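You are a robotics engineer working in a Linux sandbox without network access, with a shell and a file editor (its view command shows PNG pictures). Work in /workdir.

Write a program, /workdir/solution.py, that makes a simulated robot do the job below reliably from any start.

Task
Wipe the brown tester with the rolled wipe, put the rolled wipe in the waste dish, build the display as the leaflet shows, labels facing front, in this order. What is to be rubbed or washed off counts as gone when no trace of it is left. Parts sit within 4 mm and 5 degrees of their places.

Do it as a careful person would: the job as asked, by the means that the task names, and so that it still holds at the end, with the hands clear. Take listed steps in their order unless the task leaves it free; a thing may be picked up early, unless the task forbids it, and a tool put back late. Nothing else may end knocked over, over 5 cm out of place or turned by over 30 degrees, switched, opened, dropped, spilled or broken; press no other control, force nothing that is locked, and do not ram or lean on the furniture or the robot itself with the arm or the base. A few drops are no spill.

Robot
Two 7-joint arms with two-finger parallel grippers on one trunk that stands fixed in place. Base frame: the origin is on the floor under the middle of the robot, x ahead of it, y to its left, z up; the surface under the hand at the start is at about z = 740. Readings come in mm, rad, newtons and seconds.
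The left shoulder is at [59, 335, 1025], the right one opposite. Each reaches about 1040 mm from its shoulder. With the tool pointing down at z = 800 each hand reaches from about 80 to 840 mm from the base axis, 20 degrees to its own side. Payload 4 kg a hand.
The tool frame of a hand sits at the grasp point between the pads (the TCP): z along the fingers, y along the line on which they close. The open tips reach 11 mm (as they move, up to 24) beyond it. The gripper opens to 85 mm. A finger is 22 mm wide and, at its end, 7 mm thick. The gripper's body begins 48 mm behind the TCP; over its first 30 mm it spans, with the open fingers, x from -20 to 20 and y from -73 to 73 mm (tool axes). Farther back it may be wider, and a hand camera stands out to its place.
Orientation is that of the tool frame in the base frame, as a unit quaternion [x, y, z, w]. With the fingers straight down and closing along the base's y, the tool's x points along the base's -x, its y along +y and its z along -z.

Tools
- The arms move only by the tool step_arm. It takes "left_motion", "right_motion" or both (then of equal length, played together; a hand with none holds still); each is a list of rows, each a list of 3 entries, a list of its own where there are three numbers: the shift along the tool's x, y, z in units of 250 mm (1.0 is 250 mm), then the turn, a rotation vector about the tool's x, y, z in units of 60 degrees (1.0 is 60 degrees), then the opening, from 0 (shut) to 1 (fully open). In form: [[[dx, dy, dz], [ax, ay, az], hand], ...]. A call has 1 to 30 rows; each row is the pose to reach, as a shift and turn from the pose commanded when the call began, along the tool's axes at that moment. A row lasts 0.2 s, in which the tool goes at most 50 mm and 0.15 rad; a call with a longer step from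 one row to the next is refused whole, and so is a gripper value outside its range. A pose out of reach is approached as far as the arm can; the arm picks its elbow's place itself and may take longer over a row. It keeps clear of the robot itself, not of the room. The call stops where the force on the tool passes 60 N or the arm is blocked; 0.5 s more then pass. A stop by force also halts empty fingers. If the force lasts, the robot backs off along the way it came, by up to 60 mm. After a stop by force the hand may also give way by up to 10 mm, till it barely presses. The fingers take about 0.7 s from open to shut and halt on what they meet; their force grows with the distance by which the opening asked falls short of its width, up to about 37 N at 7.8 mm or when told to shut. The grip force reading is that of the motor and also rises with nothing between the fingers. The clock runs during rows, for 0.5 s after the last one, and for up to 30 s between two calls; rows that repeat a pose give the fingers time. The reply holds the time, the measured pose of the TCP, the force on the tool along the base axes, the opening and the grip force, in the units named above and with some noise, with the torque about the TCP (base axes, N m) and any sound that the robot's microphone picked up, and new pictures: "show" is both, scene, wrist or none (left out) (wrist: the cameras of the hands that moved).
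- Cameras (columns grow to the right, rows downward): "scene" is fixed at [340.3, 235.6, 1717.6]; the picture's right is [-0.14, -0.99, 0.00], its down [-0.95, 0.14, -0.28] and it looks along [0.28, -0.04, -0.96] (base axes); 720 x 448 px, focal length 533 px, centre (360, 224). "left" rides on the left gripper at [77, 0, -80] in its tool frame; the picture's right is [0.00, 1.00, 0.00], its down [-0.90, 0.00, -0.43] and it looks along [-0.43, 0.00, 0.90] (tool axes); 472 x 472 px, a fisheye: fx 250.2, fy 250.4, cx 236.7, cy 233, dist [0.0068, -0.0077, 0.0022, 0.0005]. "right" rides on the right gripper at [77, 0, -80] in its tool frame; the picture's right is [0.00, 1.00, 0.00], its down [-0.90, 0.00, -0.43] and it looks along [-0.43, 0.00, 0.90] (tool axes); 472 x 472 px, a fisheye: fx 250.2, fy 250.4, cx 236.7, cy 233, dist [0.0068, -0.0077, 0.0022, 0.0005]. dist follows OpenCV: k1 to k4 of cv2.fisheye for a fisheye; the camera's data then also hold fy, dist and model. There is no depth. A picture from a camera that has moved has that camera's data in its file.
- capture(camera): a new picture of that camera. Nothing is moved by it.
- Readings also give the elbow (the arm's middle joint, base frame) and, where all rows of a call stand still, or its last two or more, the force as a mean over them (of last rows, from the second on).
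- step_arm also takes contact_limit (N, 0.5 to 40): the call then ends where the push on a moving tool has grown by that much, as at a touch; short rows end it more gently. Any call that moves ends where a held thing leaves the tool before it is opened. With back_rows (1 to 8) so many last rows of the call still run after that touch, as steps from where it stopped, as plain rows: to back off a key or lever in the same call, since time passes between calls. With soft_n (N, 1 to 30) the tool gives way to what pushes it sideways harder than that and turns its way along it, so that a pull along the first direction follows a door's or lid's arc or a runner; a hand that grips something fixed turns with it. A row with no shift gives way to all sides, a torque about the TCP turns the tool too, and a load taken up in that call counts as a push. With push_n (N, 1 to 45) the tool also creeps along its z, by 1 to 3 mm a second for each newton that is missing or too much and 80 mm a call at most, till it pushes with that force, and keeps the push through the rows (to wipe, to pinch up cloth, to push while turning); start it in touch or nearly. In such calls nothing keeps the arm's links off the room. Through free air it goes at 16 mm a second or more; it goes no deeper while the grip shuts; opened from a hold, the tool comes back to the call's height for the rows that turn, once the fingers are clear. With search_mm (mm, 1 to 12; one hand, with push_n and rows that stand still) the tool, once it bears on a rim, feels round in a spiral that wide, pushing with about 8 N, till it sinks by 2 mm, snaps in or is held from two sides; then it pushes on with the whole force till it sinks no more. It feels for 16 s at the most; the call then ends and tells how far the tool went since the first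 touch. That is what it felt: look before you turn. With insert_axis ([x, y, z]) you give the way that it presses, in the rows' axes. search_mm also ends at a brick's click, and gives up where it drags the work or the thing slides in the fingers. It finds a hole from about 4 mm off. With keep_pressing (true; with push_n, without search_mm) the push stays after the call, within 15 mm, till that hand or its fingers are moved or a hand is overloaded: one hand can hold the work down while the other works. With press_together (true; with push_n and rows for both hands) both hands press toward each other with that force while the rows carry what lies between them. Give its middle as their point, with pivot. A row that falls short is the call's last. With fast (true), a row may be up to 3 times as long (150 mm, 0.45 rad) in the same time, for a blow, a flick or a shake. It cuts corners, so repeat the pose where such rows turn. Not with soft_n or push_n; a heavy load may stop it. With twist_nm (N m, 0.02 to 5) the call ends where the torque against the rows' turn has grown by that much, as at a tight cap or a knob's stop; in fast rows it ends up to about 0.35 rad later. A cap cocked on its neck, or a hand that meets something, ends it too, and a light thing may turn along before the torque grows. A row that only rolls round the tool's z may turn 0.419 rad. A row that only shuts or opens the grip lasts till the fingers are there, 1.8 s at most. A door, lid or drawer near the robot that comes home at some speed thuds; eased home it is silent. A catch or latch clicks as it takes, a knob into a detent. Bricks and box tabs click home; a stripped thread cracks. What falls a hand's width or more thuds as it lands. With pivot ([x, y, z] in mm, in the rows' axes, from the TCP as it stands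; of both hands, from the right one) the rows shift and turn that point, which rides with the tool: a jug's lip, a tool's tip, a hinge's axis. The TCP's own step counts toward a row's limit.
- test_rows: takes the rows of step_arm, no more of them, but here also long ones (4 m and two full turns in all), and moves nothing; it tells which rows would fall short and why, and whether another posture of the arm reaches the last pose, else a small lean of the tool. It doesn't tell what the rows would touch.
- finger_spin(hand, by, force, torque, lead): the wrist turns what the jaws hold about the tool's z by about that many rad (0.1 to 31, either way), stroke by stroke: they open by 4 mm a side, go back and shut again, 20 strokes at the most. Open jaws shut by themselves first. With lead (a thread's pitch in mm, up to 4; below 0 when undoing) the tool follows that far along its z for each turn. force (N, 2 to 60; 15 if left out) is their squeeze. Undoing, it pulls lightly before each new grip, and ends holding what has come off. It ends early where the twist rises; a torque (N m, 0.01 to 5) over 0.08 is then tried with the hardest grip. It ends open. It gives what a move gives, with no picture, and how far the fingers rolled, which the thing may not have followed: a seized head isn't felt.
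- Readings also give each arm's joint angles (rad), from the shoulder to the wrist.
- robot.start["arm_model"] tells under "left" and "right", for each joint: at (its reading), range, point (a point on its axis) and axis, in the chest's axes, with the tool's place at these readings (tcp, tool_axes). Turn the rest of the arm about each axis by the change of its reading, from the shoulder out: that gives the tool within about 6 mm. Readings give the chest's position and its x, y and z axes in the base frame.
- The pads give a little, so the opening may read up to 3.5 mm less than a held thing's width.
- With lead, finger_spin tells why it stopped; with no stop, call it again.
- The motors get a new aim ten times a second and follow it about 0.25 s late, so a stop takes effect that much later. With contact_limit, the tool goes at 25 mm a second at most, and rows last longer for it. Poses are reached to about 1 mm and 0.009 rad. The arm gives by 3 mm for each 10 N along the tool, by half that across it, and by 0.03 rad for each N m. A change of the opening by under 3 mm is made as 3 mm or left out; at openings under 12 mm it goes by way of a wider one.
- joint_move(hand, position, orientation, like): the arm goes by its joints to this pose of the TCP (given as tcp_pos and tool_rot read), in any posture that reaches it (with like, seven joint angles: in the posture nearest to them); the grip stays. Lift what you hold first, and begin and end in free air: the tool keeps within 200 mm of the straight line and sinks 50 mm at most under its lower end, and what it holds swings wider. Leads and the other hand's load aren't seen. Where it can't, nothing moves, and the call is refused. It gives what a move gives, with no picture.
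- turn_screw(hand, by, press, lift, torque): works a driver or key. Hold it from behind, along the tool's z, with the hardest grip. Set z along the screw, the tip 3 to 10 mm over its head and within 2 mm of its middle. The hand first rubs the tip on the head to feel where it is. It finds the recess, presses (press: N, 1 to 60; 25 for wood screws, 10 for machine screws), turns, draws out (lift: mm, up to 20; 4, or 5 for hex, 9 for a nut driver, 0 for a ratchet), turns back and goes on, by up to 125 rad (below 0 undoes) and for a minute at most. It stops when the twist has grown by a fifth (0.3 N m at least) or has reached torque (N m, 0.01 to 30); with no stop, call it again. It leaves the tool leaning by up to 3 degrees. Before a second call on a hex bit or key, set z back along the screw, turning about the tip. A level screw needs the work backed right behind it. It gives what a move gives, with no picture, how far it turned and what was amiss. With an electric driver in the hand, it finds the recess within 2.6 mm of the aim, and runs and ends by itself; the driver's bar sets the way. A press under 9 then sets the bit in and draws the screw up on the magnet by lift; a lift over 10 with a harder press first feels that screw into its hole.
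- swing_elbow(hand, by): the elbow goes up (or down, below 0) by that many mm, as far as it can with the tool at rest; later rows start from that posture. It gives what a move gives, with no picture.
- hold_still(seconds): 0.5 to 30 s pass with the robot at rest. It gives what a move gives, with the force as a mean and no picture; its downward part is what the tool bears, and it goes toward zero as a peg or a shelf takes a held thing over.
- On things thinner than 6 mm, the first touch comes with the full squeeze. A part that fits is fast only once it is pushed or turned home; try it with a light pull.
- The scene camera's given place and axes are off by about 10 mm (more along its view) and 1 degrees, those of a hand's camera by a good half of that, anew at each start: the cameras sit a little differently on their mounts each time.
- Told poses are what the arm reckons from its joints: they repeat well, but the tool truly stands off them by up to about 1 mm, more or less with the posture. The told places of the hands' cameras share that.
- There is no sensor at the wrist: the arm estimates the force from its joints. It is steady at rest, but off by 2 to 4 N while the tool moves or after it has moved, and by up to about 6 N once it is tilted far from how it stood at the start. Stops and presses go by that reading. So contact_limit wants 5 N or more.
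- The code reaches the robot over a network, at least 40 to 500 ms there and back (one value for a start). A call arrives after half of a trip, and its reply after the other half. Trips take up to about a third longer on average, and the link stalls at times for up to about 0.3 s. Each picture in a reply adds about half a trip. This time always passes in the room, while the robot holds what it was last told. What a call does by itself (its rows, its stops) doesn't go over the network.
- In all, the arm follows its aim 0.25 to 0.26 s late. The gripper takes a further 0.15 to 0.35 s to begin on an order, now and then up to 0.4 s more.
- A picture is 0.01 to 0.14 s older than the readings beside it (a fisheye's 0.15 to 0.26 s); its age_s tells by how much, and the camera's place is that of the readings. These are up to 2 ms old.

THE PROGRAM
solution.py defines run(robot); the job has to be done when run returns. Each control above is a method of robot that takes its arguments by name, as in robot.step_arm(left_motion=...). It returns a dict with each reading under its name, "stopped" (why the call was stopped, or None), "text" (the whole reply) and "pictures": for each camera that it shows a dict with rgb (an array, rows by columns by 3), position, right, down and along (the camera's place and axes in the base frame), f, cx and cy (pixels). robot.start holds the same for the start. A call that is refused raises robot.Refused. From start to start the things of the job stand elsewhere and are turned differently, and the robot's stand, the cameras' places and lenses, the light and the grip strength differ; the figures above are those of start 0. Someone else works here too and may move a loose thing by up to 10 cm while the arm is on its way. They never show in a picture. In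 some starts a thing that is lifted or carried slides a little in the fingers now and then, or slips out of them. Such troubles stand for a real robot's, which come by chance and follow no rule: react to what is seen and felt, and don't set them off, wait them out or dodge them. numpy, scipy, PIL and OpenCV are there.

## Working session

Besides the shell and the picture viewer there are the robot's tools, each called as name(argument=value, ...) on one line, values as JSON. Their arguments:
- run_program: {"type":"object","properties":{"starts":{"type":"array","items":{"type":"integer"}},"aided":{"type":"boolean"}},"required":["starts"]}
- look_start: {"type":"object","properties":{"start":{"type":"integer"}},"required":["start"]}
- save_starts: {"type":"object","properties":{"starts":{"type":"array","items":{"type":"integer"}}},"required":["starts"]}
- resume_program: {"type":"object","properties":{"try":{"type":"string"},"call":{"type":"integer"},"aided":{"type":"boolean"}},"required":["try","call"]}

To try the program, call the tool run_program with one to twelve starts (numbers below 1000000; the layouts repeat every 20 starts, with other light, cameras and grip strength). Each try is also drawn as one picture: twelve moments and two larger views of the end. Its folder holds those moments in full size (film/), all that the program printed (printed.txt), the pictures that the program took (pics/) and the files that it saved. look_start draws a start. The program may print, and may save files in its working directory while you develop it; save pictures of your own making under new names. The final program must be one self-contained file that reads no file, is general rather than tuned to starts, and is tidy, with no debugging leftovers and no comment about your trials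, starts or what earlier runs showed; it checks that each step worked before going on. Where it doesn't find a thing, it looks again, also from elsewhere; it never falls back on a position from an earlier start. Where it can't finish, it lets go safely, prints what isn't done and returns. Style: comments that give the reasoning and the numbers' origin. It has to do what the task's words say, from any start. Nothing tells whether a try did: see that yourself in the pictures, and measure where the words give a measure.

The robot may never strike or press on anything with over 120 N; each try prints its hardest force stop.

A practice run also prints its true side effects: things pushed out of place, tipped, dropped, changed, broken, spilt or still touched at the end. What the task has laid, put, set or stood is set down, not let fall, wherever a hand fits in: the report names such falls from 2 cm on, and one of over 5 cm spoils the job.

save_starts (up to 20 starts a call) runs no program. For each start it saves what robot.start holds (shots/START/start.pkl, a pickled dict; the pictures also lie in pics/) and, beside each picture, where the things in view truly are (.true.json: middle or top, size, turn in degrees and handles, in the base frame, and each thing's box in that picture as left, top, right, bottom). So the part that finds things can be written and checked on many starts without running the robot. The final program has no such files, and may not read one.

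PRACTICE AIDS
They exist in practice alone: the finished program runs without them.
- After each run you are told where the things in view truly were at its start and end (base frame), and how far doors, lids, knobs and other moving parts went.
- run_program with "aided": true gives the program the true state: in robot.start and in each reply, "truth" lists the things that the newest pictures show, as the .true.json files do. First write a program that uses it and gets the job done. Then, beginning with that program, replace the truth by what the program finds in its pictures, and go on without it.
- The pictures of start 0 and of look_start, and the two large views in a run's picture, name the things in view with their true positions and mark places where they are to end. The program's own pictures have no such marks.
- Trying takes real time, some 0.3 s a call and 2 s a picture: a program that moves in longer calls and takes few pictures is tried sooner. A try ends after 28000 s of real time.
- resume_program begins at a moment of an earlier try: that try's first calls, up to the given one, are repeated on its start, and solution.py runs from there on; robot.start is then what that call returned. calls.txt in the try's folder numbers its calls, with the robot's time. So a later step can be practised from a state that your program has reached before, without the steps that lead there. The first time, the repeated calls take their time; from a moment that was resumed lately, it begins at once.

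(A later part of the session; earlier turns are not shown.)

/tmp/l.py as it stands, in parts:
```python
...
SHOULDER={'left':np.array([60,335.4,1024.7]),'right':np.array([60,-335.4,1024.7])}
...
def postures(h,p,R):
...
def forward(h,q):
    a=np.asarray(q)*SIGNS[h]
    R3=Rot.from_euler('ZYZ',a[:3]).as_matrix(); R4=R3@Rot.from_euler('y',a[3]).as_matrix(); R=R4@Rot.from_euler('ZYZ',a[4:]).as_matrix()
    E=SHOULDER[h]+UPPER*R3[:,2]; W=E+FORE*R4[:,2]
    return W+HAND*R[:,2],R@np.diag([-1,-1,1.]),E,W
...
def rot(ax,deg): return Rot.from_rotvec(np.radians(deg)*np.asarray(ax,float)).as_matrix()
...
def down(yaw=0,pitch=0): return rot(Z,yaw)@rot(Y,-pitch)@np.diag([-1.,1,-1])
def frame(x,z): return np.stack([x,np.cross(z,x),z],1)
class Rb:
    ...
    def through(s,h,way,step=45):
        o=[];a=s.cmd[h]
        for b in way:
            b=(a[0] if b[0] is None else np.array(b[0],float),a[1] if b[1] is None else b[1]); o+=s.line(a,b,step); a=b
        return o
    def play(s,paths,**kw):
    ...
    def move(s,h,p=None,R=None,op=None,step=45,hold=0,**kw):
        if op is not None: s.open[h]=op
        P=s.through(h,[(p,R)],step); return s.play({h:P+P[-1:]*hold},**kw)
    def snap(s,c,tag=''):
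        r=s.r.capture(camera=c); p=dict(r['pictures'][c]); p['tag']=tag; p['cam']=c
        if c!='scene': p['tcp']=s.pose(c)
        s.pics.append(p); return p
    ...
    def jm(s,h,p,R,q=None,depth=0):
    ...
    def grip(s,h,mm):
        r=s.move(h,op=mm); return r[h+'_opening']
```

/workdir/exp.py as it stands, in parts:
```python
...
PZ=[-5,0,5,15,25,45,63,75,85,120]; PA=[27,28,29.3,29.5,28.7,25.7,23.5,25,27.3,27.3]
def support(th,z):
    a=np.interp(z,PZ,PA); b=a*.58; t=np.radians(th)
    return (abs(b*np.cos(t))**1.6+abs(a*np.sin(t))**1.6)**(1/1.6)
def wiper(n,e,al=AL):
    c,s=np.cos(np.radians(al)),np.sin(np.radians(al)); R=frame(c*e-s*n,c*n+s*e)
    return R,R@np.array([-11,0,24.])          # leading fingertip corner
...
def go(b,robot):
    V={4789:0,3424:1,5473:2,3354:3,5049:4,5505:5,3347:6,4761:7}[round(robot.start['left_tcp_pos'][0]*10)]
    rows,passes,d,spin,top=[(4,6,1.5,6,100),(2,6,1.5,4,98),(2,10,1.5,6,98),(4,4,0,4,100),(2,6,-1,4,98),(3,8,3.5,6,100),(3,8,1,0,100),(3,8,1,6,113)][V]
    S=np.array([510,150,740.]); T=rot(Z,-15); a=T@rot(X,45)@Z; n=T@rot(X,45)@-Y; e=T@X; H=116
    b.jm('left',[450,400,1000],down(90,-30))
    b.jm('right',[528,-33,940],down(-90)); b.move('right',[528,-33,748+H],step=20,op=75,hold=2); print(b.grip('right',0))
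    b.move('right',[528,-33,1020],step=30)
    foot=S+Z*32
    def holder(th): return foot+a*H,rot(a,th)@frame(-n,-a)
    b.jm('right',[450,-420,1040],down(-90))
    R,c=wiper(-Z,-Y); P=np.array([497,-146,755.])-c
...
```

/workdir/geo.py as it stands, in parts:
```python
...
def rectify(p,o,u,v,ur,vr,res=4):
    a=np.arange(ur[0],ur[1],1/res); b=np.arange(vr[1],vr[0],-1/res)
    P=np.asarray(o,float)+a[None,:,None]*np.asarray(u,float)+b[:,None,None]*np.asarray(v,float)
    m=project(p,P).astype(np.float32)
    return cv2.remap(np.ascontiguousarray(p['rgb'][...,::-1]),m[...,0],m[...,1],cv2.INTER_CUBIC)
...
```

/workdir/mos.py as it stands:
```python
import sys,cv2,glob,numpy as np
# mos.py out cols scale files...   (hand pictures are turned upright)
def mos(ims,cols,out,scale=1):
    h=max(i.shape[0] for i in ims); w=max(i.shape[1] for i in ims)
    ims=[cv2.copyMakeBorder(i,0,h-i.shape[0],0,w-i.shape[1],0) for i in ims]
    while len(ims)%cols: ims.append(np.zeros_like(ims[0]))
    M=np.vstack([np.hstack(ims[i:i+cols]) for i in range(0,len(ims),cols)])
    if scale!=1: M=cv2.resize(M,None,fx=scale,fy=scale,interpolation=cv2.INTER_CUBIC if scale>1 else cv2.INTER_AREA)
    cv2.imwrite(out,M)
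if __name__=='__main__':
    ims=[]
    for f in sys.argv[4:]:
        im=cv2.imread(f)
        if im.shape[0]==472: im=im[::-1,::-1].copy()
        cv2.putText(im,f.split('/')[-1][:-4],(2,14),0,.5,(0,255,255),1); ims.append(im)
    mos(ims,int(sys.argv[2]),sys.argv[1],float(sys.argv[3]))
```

View /workdir/v/c1.png

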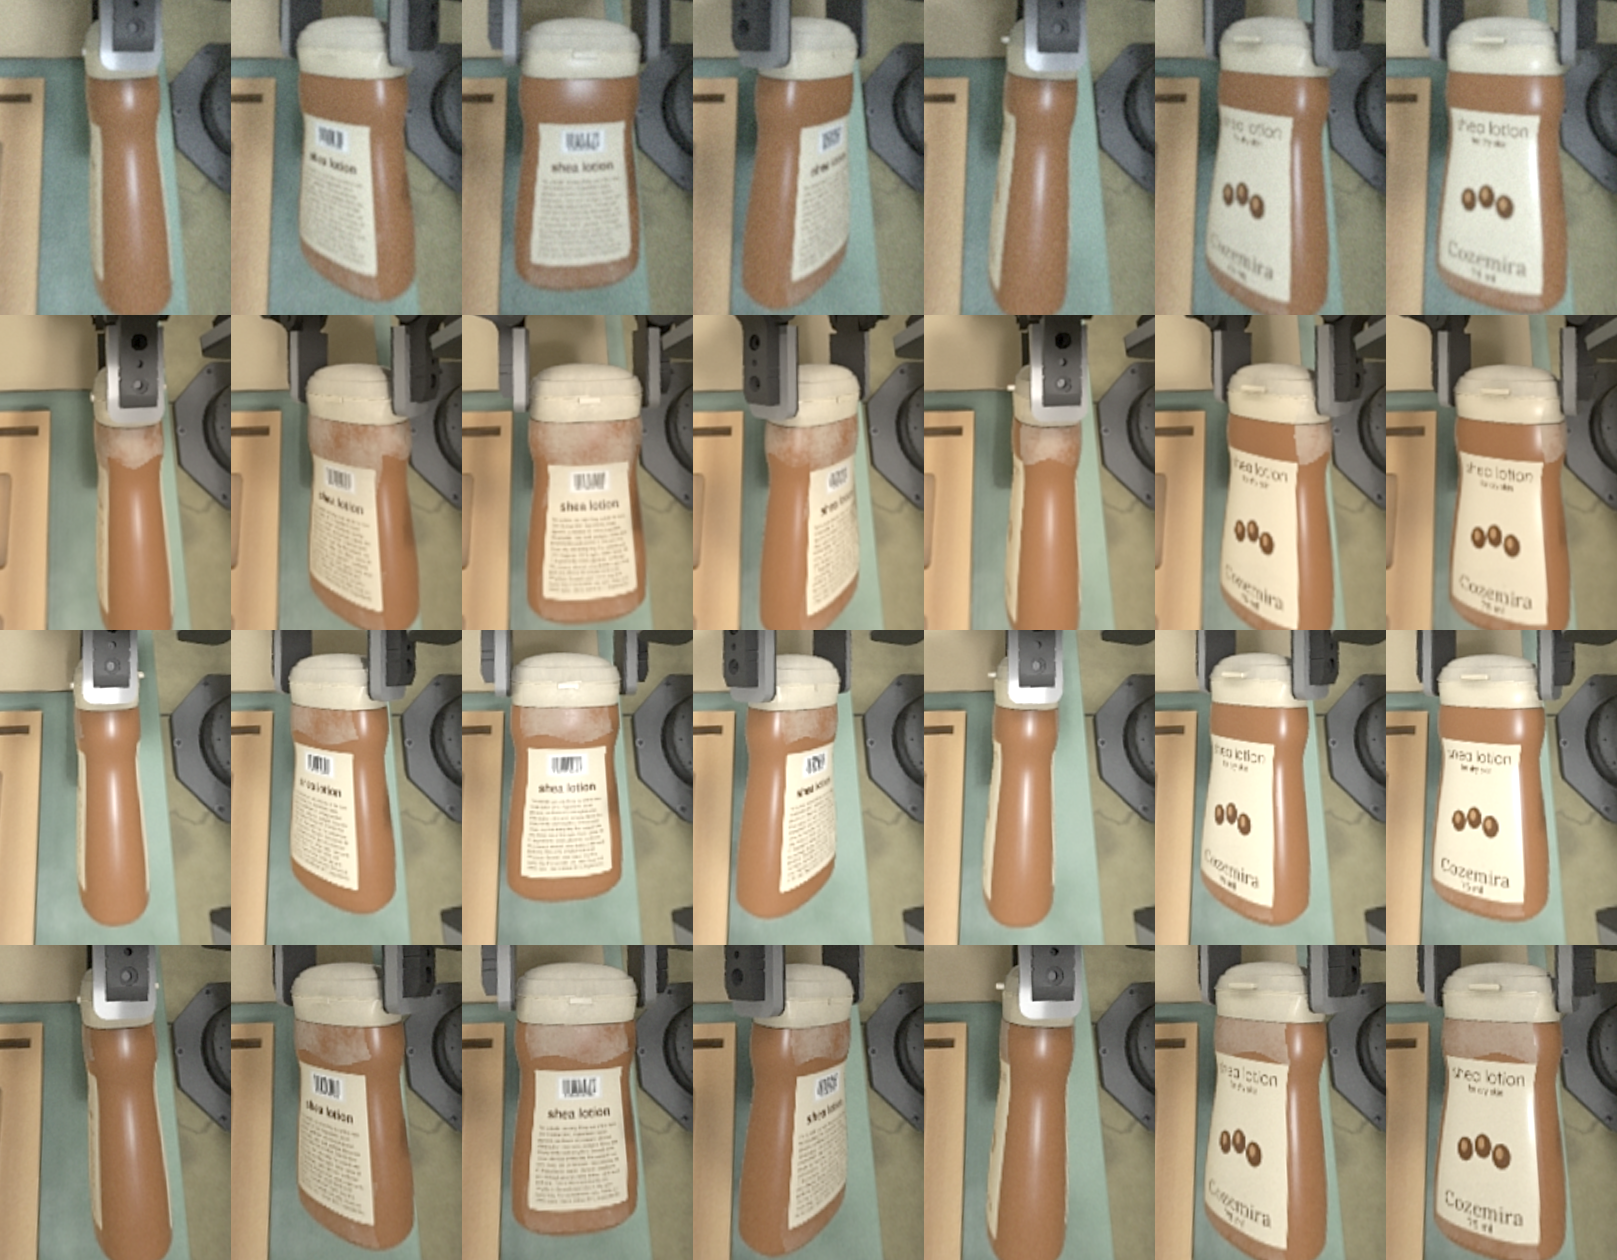

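View /workdir/v/c.png

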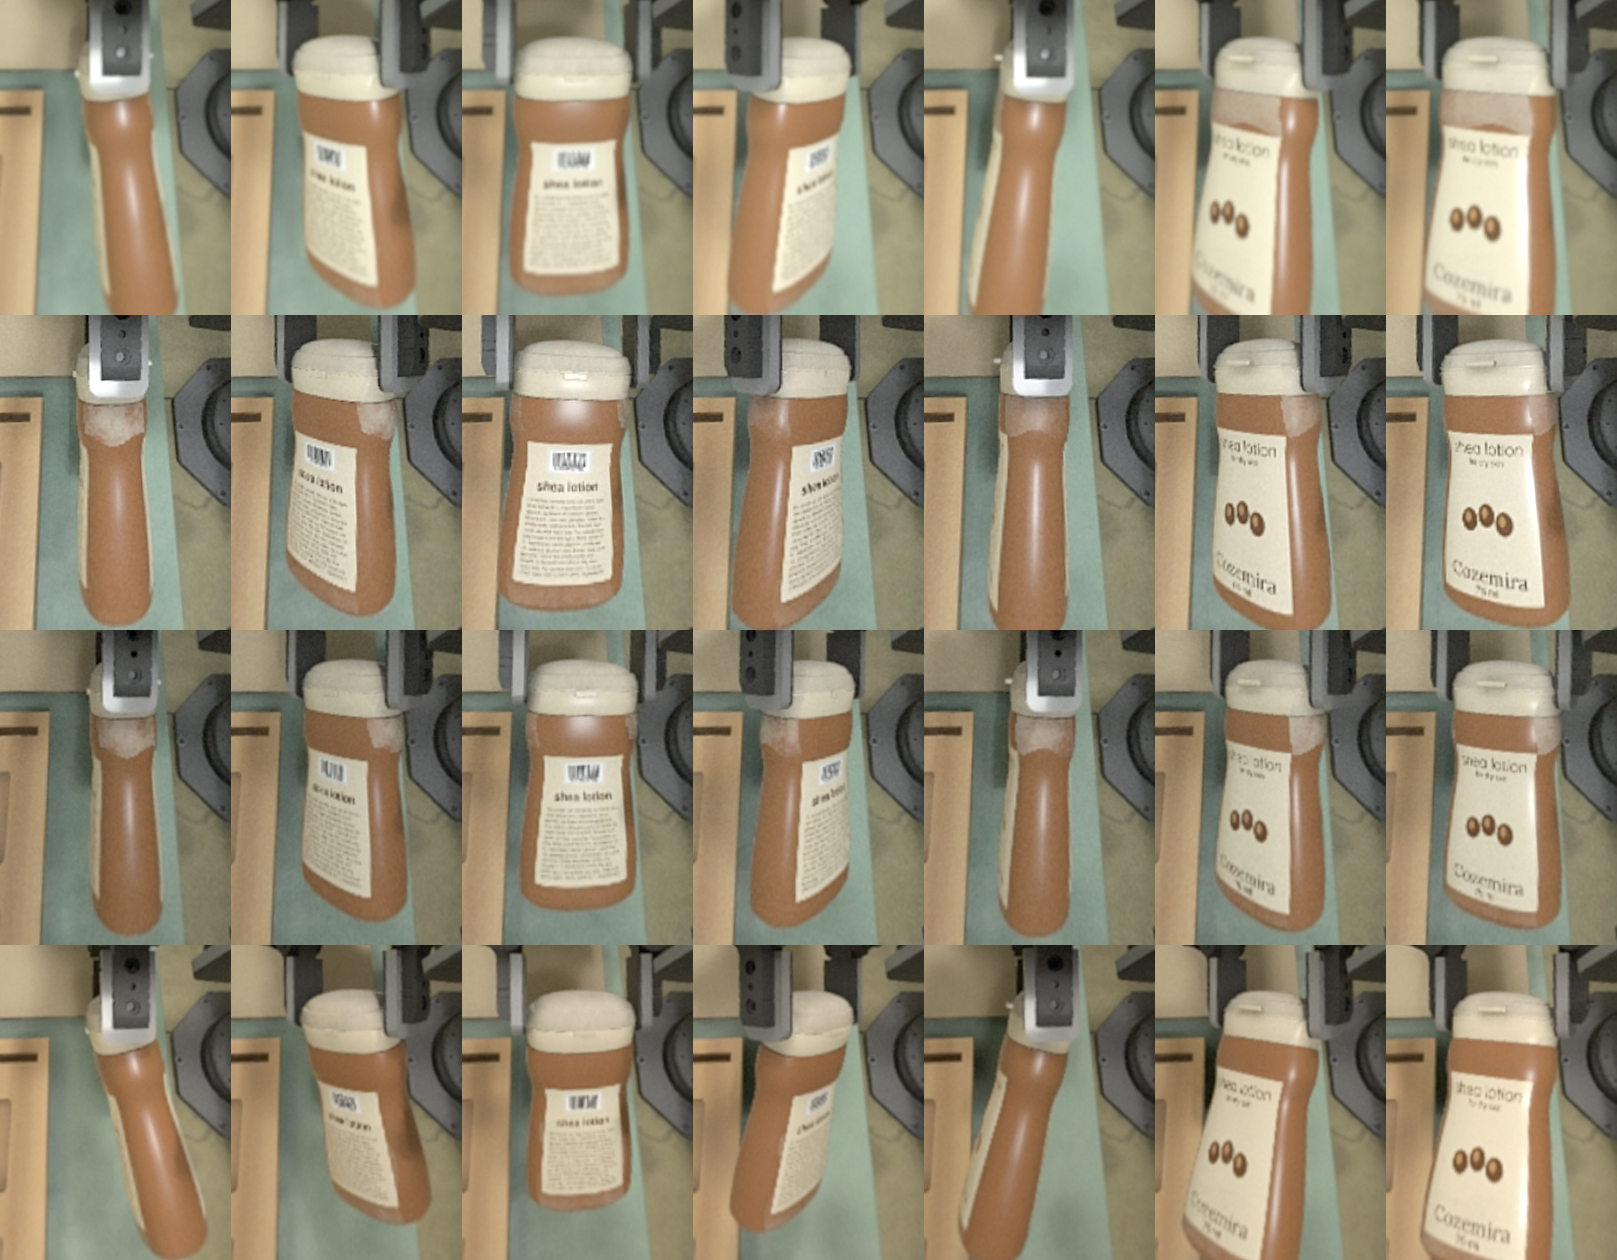

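```bash
cd /workdir && tail -8 runs/013_start100/calls.txt; ls runs/013_start100/film; python mos.py v/c.png 4 0.6 runs/013_start100/film/1[01]* runs/013_start0/film/1[01]* $(ls runs/013_start100/pics/*right.png | tail -2) $(ls runs/013_start0/pics/*right.png | tail -2)
cat > /tmp/c2.py <<'E'
import sys; sys.path.insert(0,'/workdir')
from geo import *; from mos import mos
exec(open('/tmp/l.py').read())
a2=rot(X,70)@Z; C=np.array([510,100,870.]); foot=C-a2*58
ims=[]
for s in [0,40,100,140]:
    P=pickle.load(open(f'runs/013_start{s}/pics.pkl','rb'))
    for k in (3,7):
        p=P[k]; u=np.cross(a2,p['position']-foot); u/=np.linalg.norm(u)
        ims.append(rectify(p,foot,u,a2,(-40,40),(70,130),5))
mos(ims,4,'v/c1.png')
E
python /tmp/c2.py
```

```text
45 130.8 s joint_move
46 135.6 s joint_move
47 138.2 s step_arm
48 139.7 s step_arm
49 140.8 s step_arm
50 140.9 s capture
51 142.0 s step_arm
52 142.2 s capture
00_0s.png
01_20s.png
02_25s.png
03_38s.png
04_57s.png
05_71s.png
06_78s.png
07_91s.png
08_105s.png
09_118s.png
10_125s.png
11_142s.png
```

View /workdir/v/c.png

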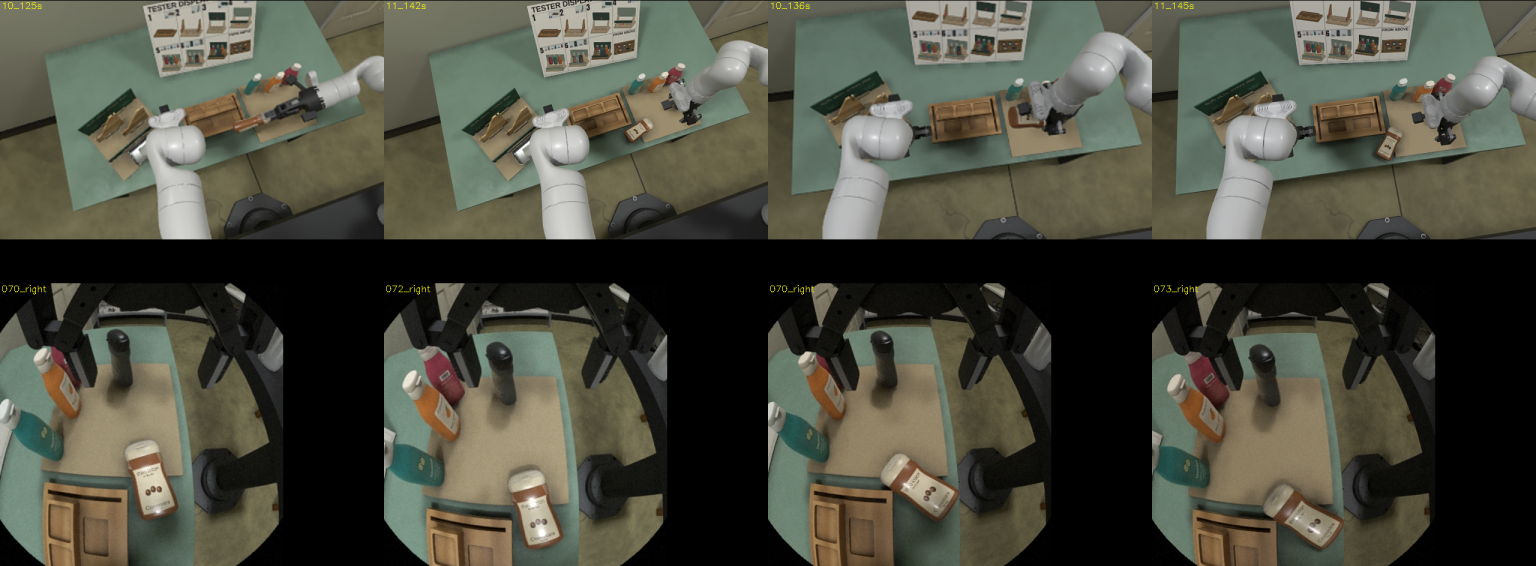

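View /workdir/v/c1.png

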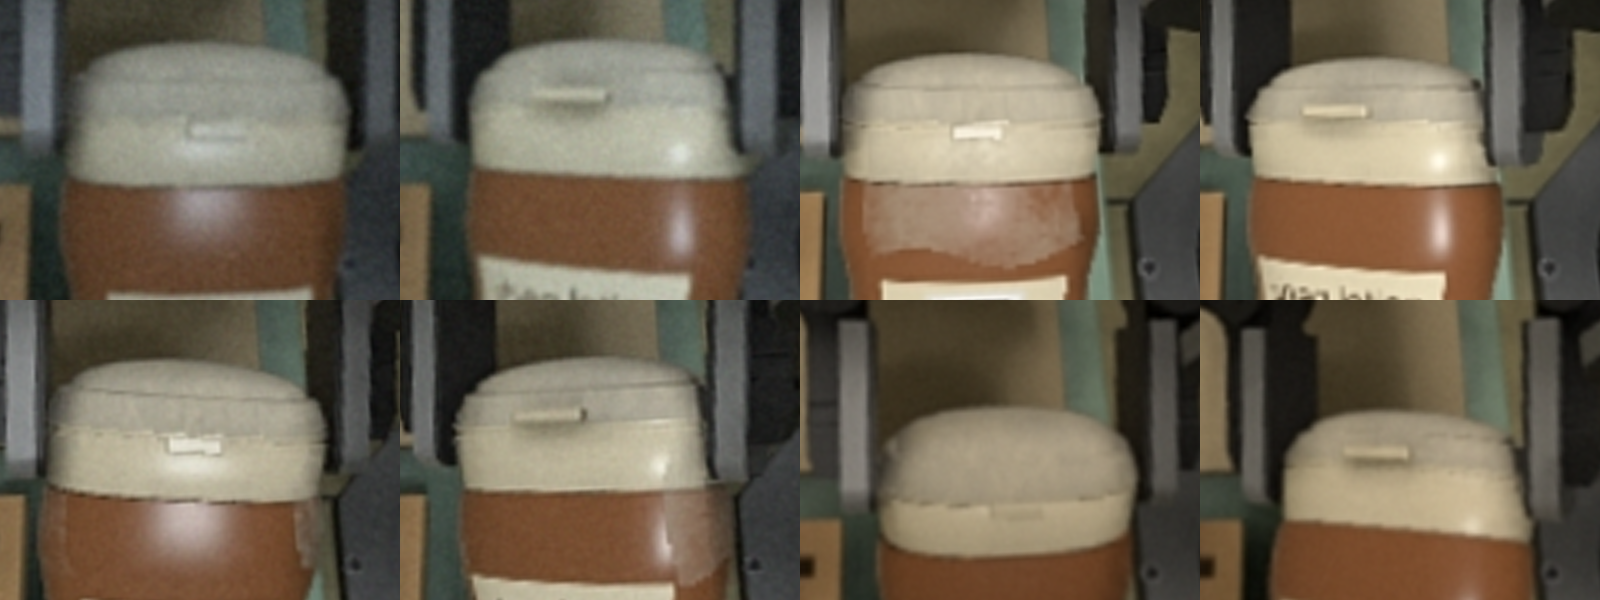

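```bash
cd /workdir
cat > /tmp/t.py <<'E'
exec(open('/tmp/l.py').read())
import pickle
def swivel(h,q):
    p,R,E,W=forward(h,q); S=SHOULDER[h]; n=(W-S)/np.linalg.norm(W-S); up=Z-n[2]*n; up/=np.linalg.norm(up); side=np.cross(up,n)
    return np.degrees(np.arctan2((E-S)@side,(E-S)@up)).round()
print([ (swivel('left',s['left_joint angles']),swivel('right',s['right_joint angles'])) for s in [pickle.load(open(f'shots/{i}/start.pkl','rb')) for i in range(8)]])
print(swivel('right',[-0.056, 0.88, -0.813, 1.939, -2.683, 0.028, -1.096]),swivel('left',[-0.82, 0.81, -0.789, 2.066, -0.96, 0.436, 1.185]))
for Sy in (150,60):
 for psi in (30,45,60):
  print('Sy',Sy,'psi',psi)
  for pitch,H in [(0,116),(30,116),(45,116),(60,116),(80,0)]:
    R=down(psi,pitch); p=np.array([510,Sy,775.])-R[:,2]*H+Z*(40 if H==0 else 0)
    R=R@rot(Z,180)
    Q,E,sw=postures('right',p,R); i=np.argmin(abs(sw[:51]+.6)); print('  ',pitch,R[:,0].round(1),Q[i].round(2),E[i].round())
E
python /tmp/t.py
```

```text
[(np.float64(12.0), np.float64(-14.0)), (np.float64(19.0), np.float64(-29.0)), (np.float64(19.0), np.float64(-37.0)), (np.float64(30.0), np.float64(-39.0)), (np.float64(20.0), np.float64(-47.0)), (np.float64(-9.0), np.float64(12.0)), (np.float64(-14.0), np.float64(25.0)), (np.float64(22.0), np.float64(-35.0))]
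-34.0 31.0
Sy 150 psi 30
   0 [0.9 0.5 0. ] [ 0.61  1.06 -0.71  0.75  0.61  1.48 -0.55] [ 361. -125. 1231.]
   30 [0.8 0.4 0.5] [ 0.4   0.8  -0.92  1.75  1.4   0.83 -1.5 ] [ 338. -218. 1318.]
   45 [0.6 0.4 0.7] [ 0.46  0.84 -0.89  2.06  2.02  0.98 -2.18] [ 342. -196. 1304.]
   60 [0.4 0.3 0.9] [ 0.63  1.03 -0.75  2.25  2.41  1.42 -2.61] [ 351. -124. 1243.]
   80 [0.2 0.1 1. ] [ 0.62  1.32 -0.6   1.98  2.82  1.67 -2.62] [ 391.  -98. 1131.]
Sy 150 psi 45
   0 [0.7 0.7 0. ] [ 0.61  1.06 -0.71  0.75  0.61  1.48 -0.29] [ 361. -125. 1231.]
   30 [0.6 0.6 0.5] [ 0.26  0.78 -0.93  1.8   1.35  0.65 -1.16] [ 347. -259. 1322.]
   45 [0.5 0.5 0.7] [ 0.24  0.83 -0.91  2.14  2.28  0.73 -2.05] [ 361. -263. 1310.]
   60 [0.4 0.4 0.9] [ 0.33  1.03 -0.75  2.36  2.83  1.25 -2.48] [ 401. -218. 1242.]
   80 [0.1 0.1 1. ] [ 0.41  1.32 -0.59  2.06 -3.06  1.5  -2.55] [ 434. -173. 1129.]
Sy 150 psi 60
   0 [0.5 0.9 0. ] [ 0.61  1.06 -0.71  0.75  0.61  1.48 -0.03] [ 361. -125. 1231.]
   30 [0.4 0.8 0.5] [ 0.15  0.79 -0.92  1.77  1.11  0.5  -0.61] [ 356. -290. 1320.]
   45 [0.4 0.6 0.7] [ 0.04  0.84 -0.9   2.1   2.48  0.4  -1.88] [ 372. -324. 1307.]
   60 [0.3 0.4 0.9] [ 0.02  1.03 -0.75  2.3  -3.02  0.86 -2.4 ] [ 420. -327. 1243.]
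   80 [0.1 0.2 1. ] [ 0.2   1.32 -0.59  2.02 -2.66  1.19 -2.57] [ 459. -256. 1130.]
Sy 60 psi 30
   0 [0.9 0.5 0. ] [ 0.38  0.92 -0.79  1.13  0.62  1.32 -0.58] [ 372. -211. 1279.]
   30 [0.8 0.4 0.5] [ 0.16  0.72 -1.01  1.99  1.5   0.76 -1.57] [ 335. -292. 1340.]
   45 [0.6 0.4 0.7] [ 0.25  0.79 -0.95  2.31  2.18  0.99 -2.29] [ 350. -261. 1320.]
   60 [0.4 0.3 0.9] [ 0.49  1.05 -0.73  2.51  2.55  1.58 -2.71] [ 383. -164. 1234.]
   80 [0.2 0.1 1. ] [ 0.46  1.35 -0.57  2.21  2.98  1.83 -2.65] [ 428. -154. 1118.]
Sy 60 psi 45
   0 [0.7 0.7 0. ] [ 0.38  0.92 -0.79  1.13  0.62  1.32 -0.31] [ 372. -211. 1279.]
   30 [0.6 0.6 0.5] [ 0.01  0.72 -1.02  2.01  1.45  0.57 -1.18] [ 337. -334. 1341.]
   45 [0.5 0.5 0.7] [-0.01  0.79 -0.96  2.34  2.48  0.72 -2.14] [ 358. -339. 1322.]
   60 [0.4 0.4 0.9] [ 0.1   1.07 -0.73  2.56  3.04  1.34 -2.45] [ 426. -299. 1228.]
   80 [0.1 0.1 1. ] [ 0.19  1.36 -0.56  2.24 -2.86  1.59 -2.49] [ 463. -256. 1114.]
Sy 60 psi 60
   0 [0.5 0.9 0. ] [ 0.38  0.92 -0.79  1.13  0.62  1.32 -0.05] [ 372. -211. 1279.]
   30 [0.4 0.8 0.5] [-0.1   0.74 -1.    1.95  1.13  0.42 -0.54] [ 341. -364. 1337.]
   45 [0.4 0.6 0.7] [-0.22  0.8  -0.94  2.25  2.76  0.35 -2.  ] [ 355. -403. 1317.]
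   60 [0.3 0.4 0.9] [-0.26  1.03 -0.74  2.42 -2.8   0.81 -2.39] [ 410. -427. 1240.]
   80 [0.1 0.2 1. ] [-0.04  1.33 -0.58  2.15 -2.47  1.2  -2.52] [ 469. -352. 1123.]
```

```bash
cd /workdir && python - <<'E'
s=open('exp.py').read()
s=s[:s.index("    rows,passes,d,spin,top=")]+'''    lid,dl,passes,d,deep=[(0,0,12,1,.2),(0,0,10,0,.2),(4,1.5,8,.5,.2),(8,1.5,6,.5,.3),(16,1.5,10,1.5,.2),(8,-1,8,0,0),(16,0,8,1,.3),(12,4,10,1,0)][V]
    psi=45; S=np.array([510,110,740.]); H=116
    Rt=down(psi+180); Rs=down(psi,80)@rot(Z,180)
    b.jm('left',[450,400,1000],down(90,-30))
    b.jm('right',[528,-33,940],down(-90)); b.move('right',[528,-33,748+H],step=20,op=75,hold=2); print(b.grip('right',0))
    b.play({'right':b.through('right',[([528,-33,930],None),(S+Z*190,Rt),(S+Z*(H+10),Rt)],30)}); b.move('right',S+Z*H,step=5,hold=1); b.grip('right',85)
    b.play({'right':b.through('right',[(S+Z*230,Rt),([350,-330,1020],Rt)])})
    R,c=wiper(-Z,-Y); P=np.array([497,-146,755.])-c
    b.jm('left',[480,150,1050],R); b.move('left',P-R[:,2]*120,op=38); b.move('left',P,step=30,hold=1); t0=b.last['time']; print('wipe',b.grip('left',0))
    Rl,cl=wiper(-Z,rot(Z,psi)@-X); wait=S+[60,110,200]
    b.play({'left':b.through('left',[(P-R[:,2]*130,R),([480,0,960],R),(wait,Rl)])})
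    if lid:
        G=S+Z*72
        b.jm('right',G-Rs[:,2]*70+Z*30,Rs,np.array([.41,1.32,-.59,2.06,0.08,-1.5,.59])); b.move('right',G-Rs[:,2]*60); b.move('right',G,step=20,hold=1); print('side',b.grip('right',0))
        u=Rl[:,1]; top=S+Z*(117+dl)-cl
        P=b.through('left',[(top+Z*40,Rl),(top+Z*12,Rl),(top+Z*2,Rl)],35)
        for k in range(lid): P+=[(top+u*20*(-1)**k-Z*1.5,Rl)]*2
        r=b.play({'left':P+[(top,Rl)]*2}); print('lid',r['left_ft_force'],r['right_ft_force'],r['left_opening']); b.snap('right')
        b.play({'left':b.through('left',[(top+Z*40,Rl),(wait,Rl)])}); b.snap('right')
        b.grip('right',85); b.move('right',G-Rs[:,2]*60+Z*110)
    T=rot(Z,psi-90)@rot(X,50); a=T@Z; n0=T@-Y; T=T@rot(Z,-15); n=T@-Y; e=T@X
    Rt=down(psi)@rot(Z,180)
    b.jm('right',S+Z*190,Rt,np.array([.61,1.06,-.71,.75,.61-3.14,-1.48,2.85]) if 0 else None); b.move('right',S+Z*H,step=20,hold=2); print('top',b.grip('right',0),b.last['right_joint angles'])
    foot=np.array([540,130,800.])
    def holder(th): return foot+a*H,rot(a,th)@frame(-n,-a)
    Rw,cw=wiper(n,e)
    def tip(th,z,off): return foot+a*z-n*(support(th,z)+off)-cw,Rw
    b.play({'right':b.through('right',[(S+Z*(H+70),None),holder(0)]),'left':b.through('left',[(wait+[30,30,0],None),tip(0,50,110)])}); print(b.last['right_joint angles'])
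    L=[];Hh=[]
    def add(th,z,off): L.append(tip(th,z,off)); Hh.append(holder(th))
    add(0,50,70); add(0,50,35); add(0,50,10)
    for th in [0,90,180,270]:
        wide=th%180==0; hi=100 if wide else 86
        zs=[0,0,32,64,hi,hi]
        if th: 
            for t in np.linspace(th-90,th,5)[1:]: add(t,4,d+1.5)
        else: add(0,4,d+2)
        for k in range(passes):
            for z in (zs[2:] if k%2==0 else zs[-3::-1]): add(th,z,d-(deep*k*(116-z)/116 if wide else 0))
            if k==0 and not wide:
                for j in range(passes//3):
                    for t in [15,30,10,-10,-30,-15,0]: add(th+t,86,d)
    add(270,10,20); add(270,10,50)
    print('rows',len(L)); t1=b.last['time']
    r=b.play({'left':L,'right':Hh}); print('rub time',b.last['time']-t1,r['left_opening'],r['right_opening'],r['right_joint angles'])
    R,c=wiper(-Z,rot(Z,24)@-Y); P=np.array([591,452,760.])-c
    b.play({'left':b.through('left',[(b.cmd['left'][0]+Z*70,None),(P+Z*170,R)])+[(P+Z*z,R) for z in (125,80,45,20,0)]}); b.grip('left',35); b.move('left',P+Z*170); print('cloth time',b.last['time']-t0); b.snap('left')
    C=foot+a*55; b.open['left']=85; Rv=frame(e,n)@rot(Y,25.4); b.move('left',C-n*140-Rv@np.array([77,0,-80])-e*20,Rv)
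    for k in range(7):
        b.move('right',*holder(270-45*k)); b.snap('left')
    b.move('left',wait+[0,150,50]); b.play({'right':b.through('right',[(S+Z*(H+70),Rt),(S+Z*(H+10),Rt)])}); b.snap('right'); b.move('right',S+Z*H,step=5,hold=1); b.grip('right',85); b.move('right',S+Z*170); b.snap('right')
'''
open('exp.py','w').write(s)
E
cat kin.py lib1.py exp.py > solution.py; python fake.py 20 80 2>&1 | cut -c1-200; rm -f pics.pkl; cat > /tmp/t.py <<'E'
exec(open('/tmp/l.py').read())
psi=45; S=np.array([510,110,740.]); H=116
def show(p,R,h='right'):
    Q,E,sw=postures(h,p,R); i=np.argmin(abs(sw[:51]+(.6 if h=='right' else -.6))); print(Q[i].round(2),Q[i+51].round(2),E[i].round())
show([528,-33,930],down(-90)); show(S+Z*H,down(psi+180)); show(S+Z*H,down(psi)@rot(Z,180));  show(S+Z*72,down(psi,80)@rot(Z,180))
T=rot(Z,psi-90)@rot(X,50); a=T@Z; n0=T@-Y; T=T@rot(Z,-15); n=T@-Y; e=T@X;foot=np.array([540,130,800.])
for th in (0,90,180,270): show(foot+a*H,rot(a,th)@frame(-n,-a))
print(down(psi+180)[:,0],frame(-n,-a)[:,0],down(-90)[:,0])
E
python /tmp/t.py
```

```text
85.2
wipe 85.2
top 85.2 [0.6234004145752349, 0.9032166321902104, -0.42511752120431195, 0.8676256212074656, 0.3335161641410257, 1.424885228733998, -0.16159730016533203]
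[0.6234004145752349, 0.9032166321902104, -0.42511752120431195, 0.8676256212074656, 0.3335161641410257, 1.424885228733998, -0.16159730016533203]
rows 220
rub time 49.60000000000002 85.2 85.2 [0.6234004145752349, 0.9032166321902104, -0.42511752120431195, 0.8676256212074656, 0.3335161641410257, 1.424885228733998, -0.16159730016533203]
cloth time 69.60000000000002
85.1
wipe 85.1
side 85.1
lid [0.0, 0.0, 0.0] [0.0, 0.0, 0.0] 85.1
top 85.1 [0.6234004145752349, 0.9032166321902104, -0.42511752120431195, 0.8676256212074656, 0.3335161641410257, 1.424885228733998, -0.16159730016533203]
[0.6234004145752349, 0.9032166321902104, -0.42511752120431195, 0.8676256212074656, 0.3335161641410257, 1.424885228733998, -0.16159730016533203]
rows 220
rub time 49.600000000000016 85.1 85.1 [0.6234004145752349, 0.9032166321902104, -0.42511752120431195, 0.8676256212074656, 0.3335161641410257, 1.424885228733998, -0.16159730016533203]
cloth time 90.00000000000001
[ 0.15  0.81 -0.86  1.26  0.6   1.33  0.58] [ 0.15  0.81 -0.86  1.26 -2.54 -1.33 -2.56] [ 361. -289. 1315.]
[ 0.5   1.03 -0.74  0.99  0.63  1.32 -0.33] [ 0.5   1.03 -0.74  0.99 -2.51 -1.32  2.81] [ 376. -164. 1243.]
[ 0.5   1.03 -0.74  0.99  0.63  1.32 -0.33] [ 0.5   1.03 -0.74  0.99 -2.51 -1.32  2.81] [ 376. -164. 1243.]
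[ 0.32  1.34 -0.57  2.14 -2.97  1.55 -2.53] [ 0.32  1.34 -0.57  2.14  0.17 -1.55  0.61] [ 449. -206. 1121.]
[ 0.12  0.82 -0.92  2.2   2.48  0.75 -2.42] [ 0.12  0.82 -0.92  2.2  -0.66 -0.75  0.72] [ 365. -297. 1312.]
[ 0.12  0.82 -0.92  2.2   2.48  0.75 -0.85] [ 0.12  0.82 -0.92  2.2  -0.66 -0.75  2.29] [ 365. -297. 1312.]
[ 0.12  0.82 -0.92  2.2   2.48  0.75  0.72] [ 0.12  0.82 -0.92  2.2  -0.66 -0.75 -2.42] [ 365. -297. 1312.]
[ 0.12  0.82 -0.92  2.2   2.48  0.75  2.29] [ 0.12  0.82 -0.92  2.2  -0.66 -0.75 -0.85] [ 365. -297. 1312.]
[0.70710678 0.70710678 0.        ] [0.6220448  0.2560194  0.73994211] [-2.22044605e-16  1.00000000e+00  0.00000000e+00]
```

```bash
cd /workdir && python - <<'E'
s=open('exp.py').read()
s=s.replace("b.jm('right',G-Rs[:,2]*70+Z*30,Rs,np.array([.41,1.32,-.59,2.06,0.08,-1.5,.59]))","b.jm('right',G-Rs[:,2]*60+Z*170,Rs,np.array([.32,1.1,-.7,2.2,0.17,-1.3,.6]))")
s=s.replace("G-Rs[:,2]*60+Z*110)","G-Rs[:,2]*60); b.move('right',G-Rs[:,2]*40+Z*160)")
s=s.replace("b.jm('right',S+Z*190,Rt,np.array([.61,1.06,-.71,.75,.61-3.14,-1.48,2.85]) if 0 else None)","b.jm('right',S+Z*220,Rt,np.array([.5,1.03,-.74,.99,.63,1.32,-.33]))")
s=s.replace("wait=S+[60,110,200]","wait=S+[70,170,200]")
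open('exp.py','w').write(s)
E
cat kin.py lib1.py exp.py > solution.py; python fake.py 20 80 2>&1 | grep -i 'row \|reach'; rm -f pics.pkl
```

```text
(no output)
```

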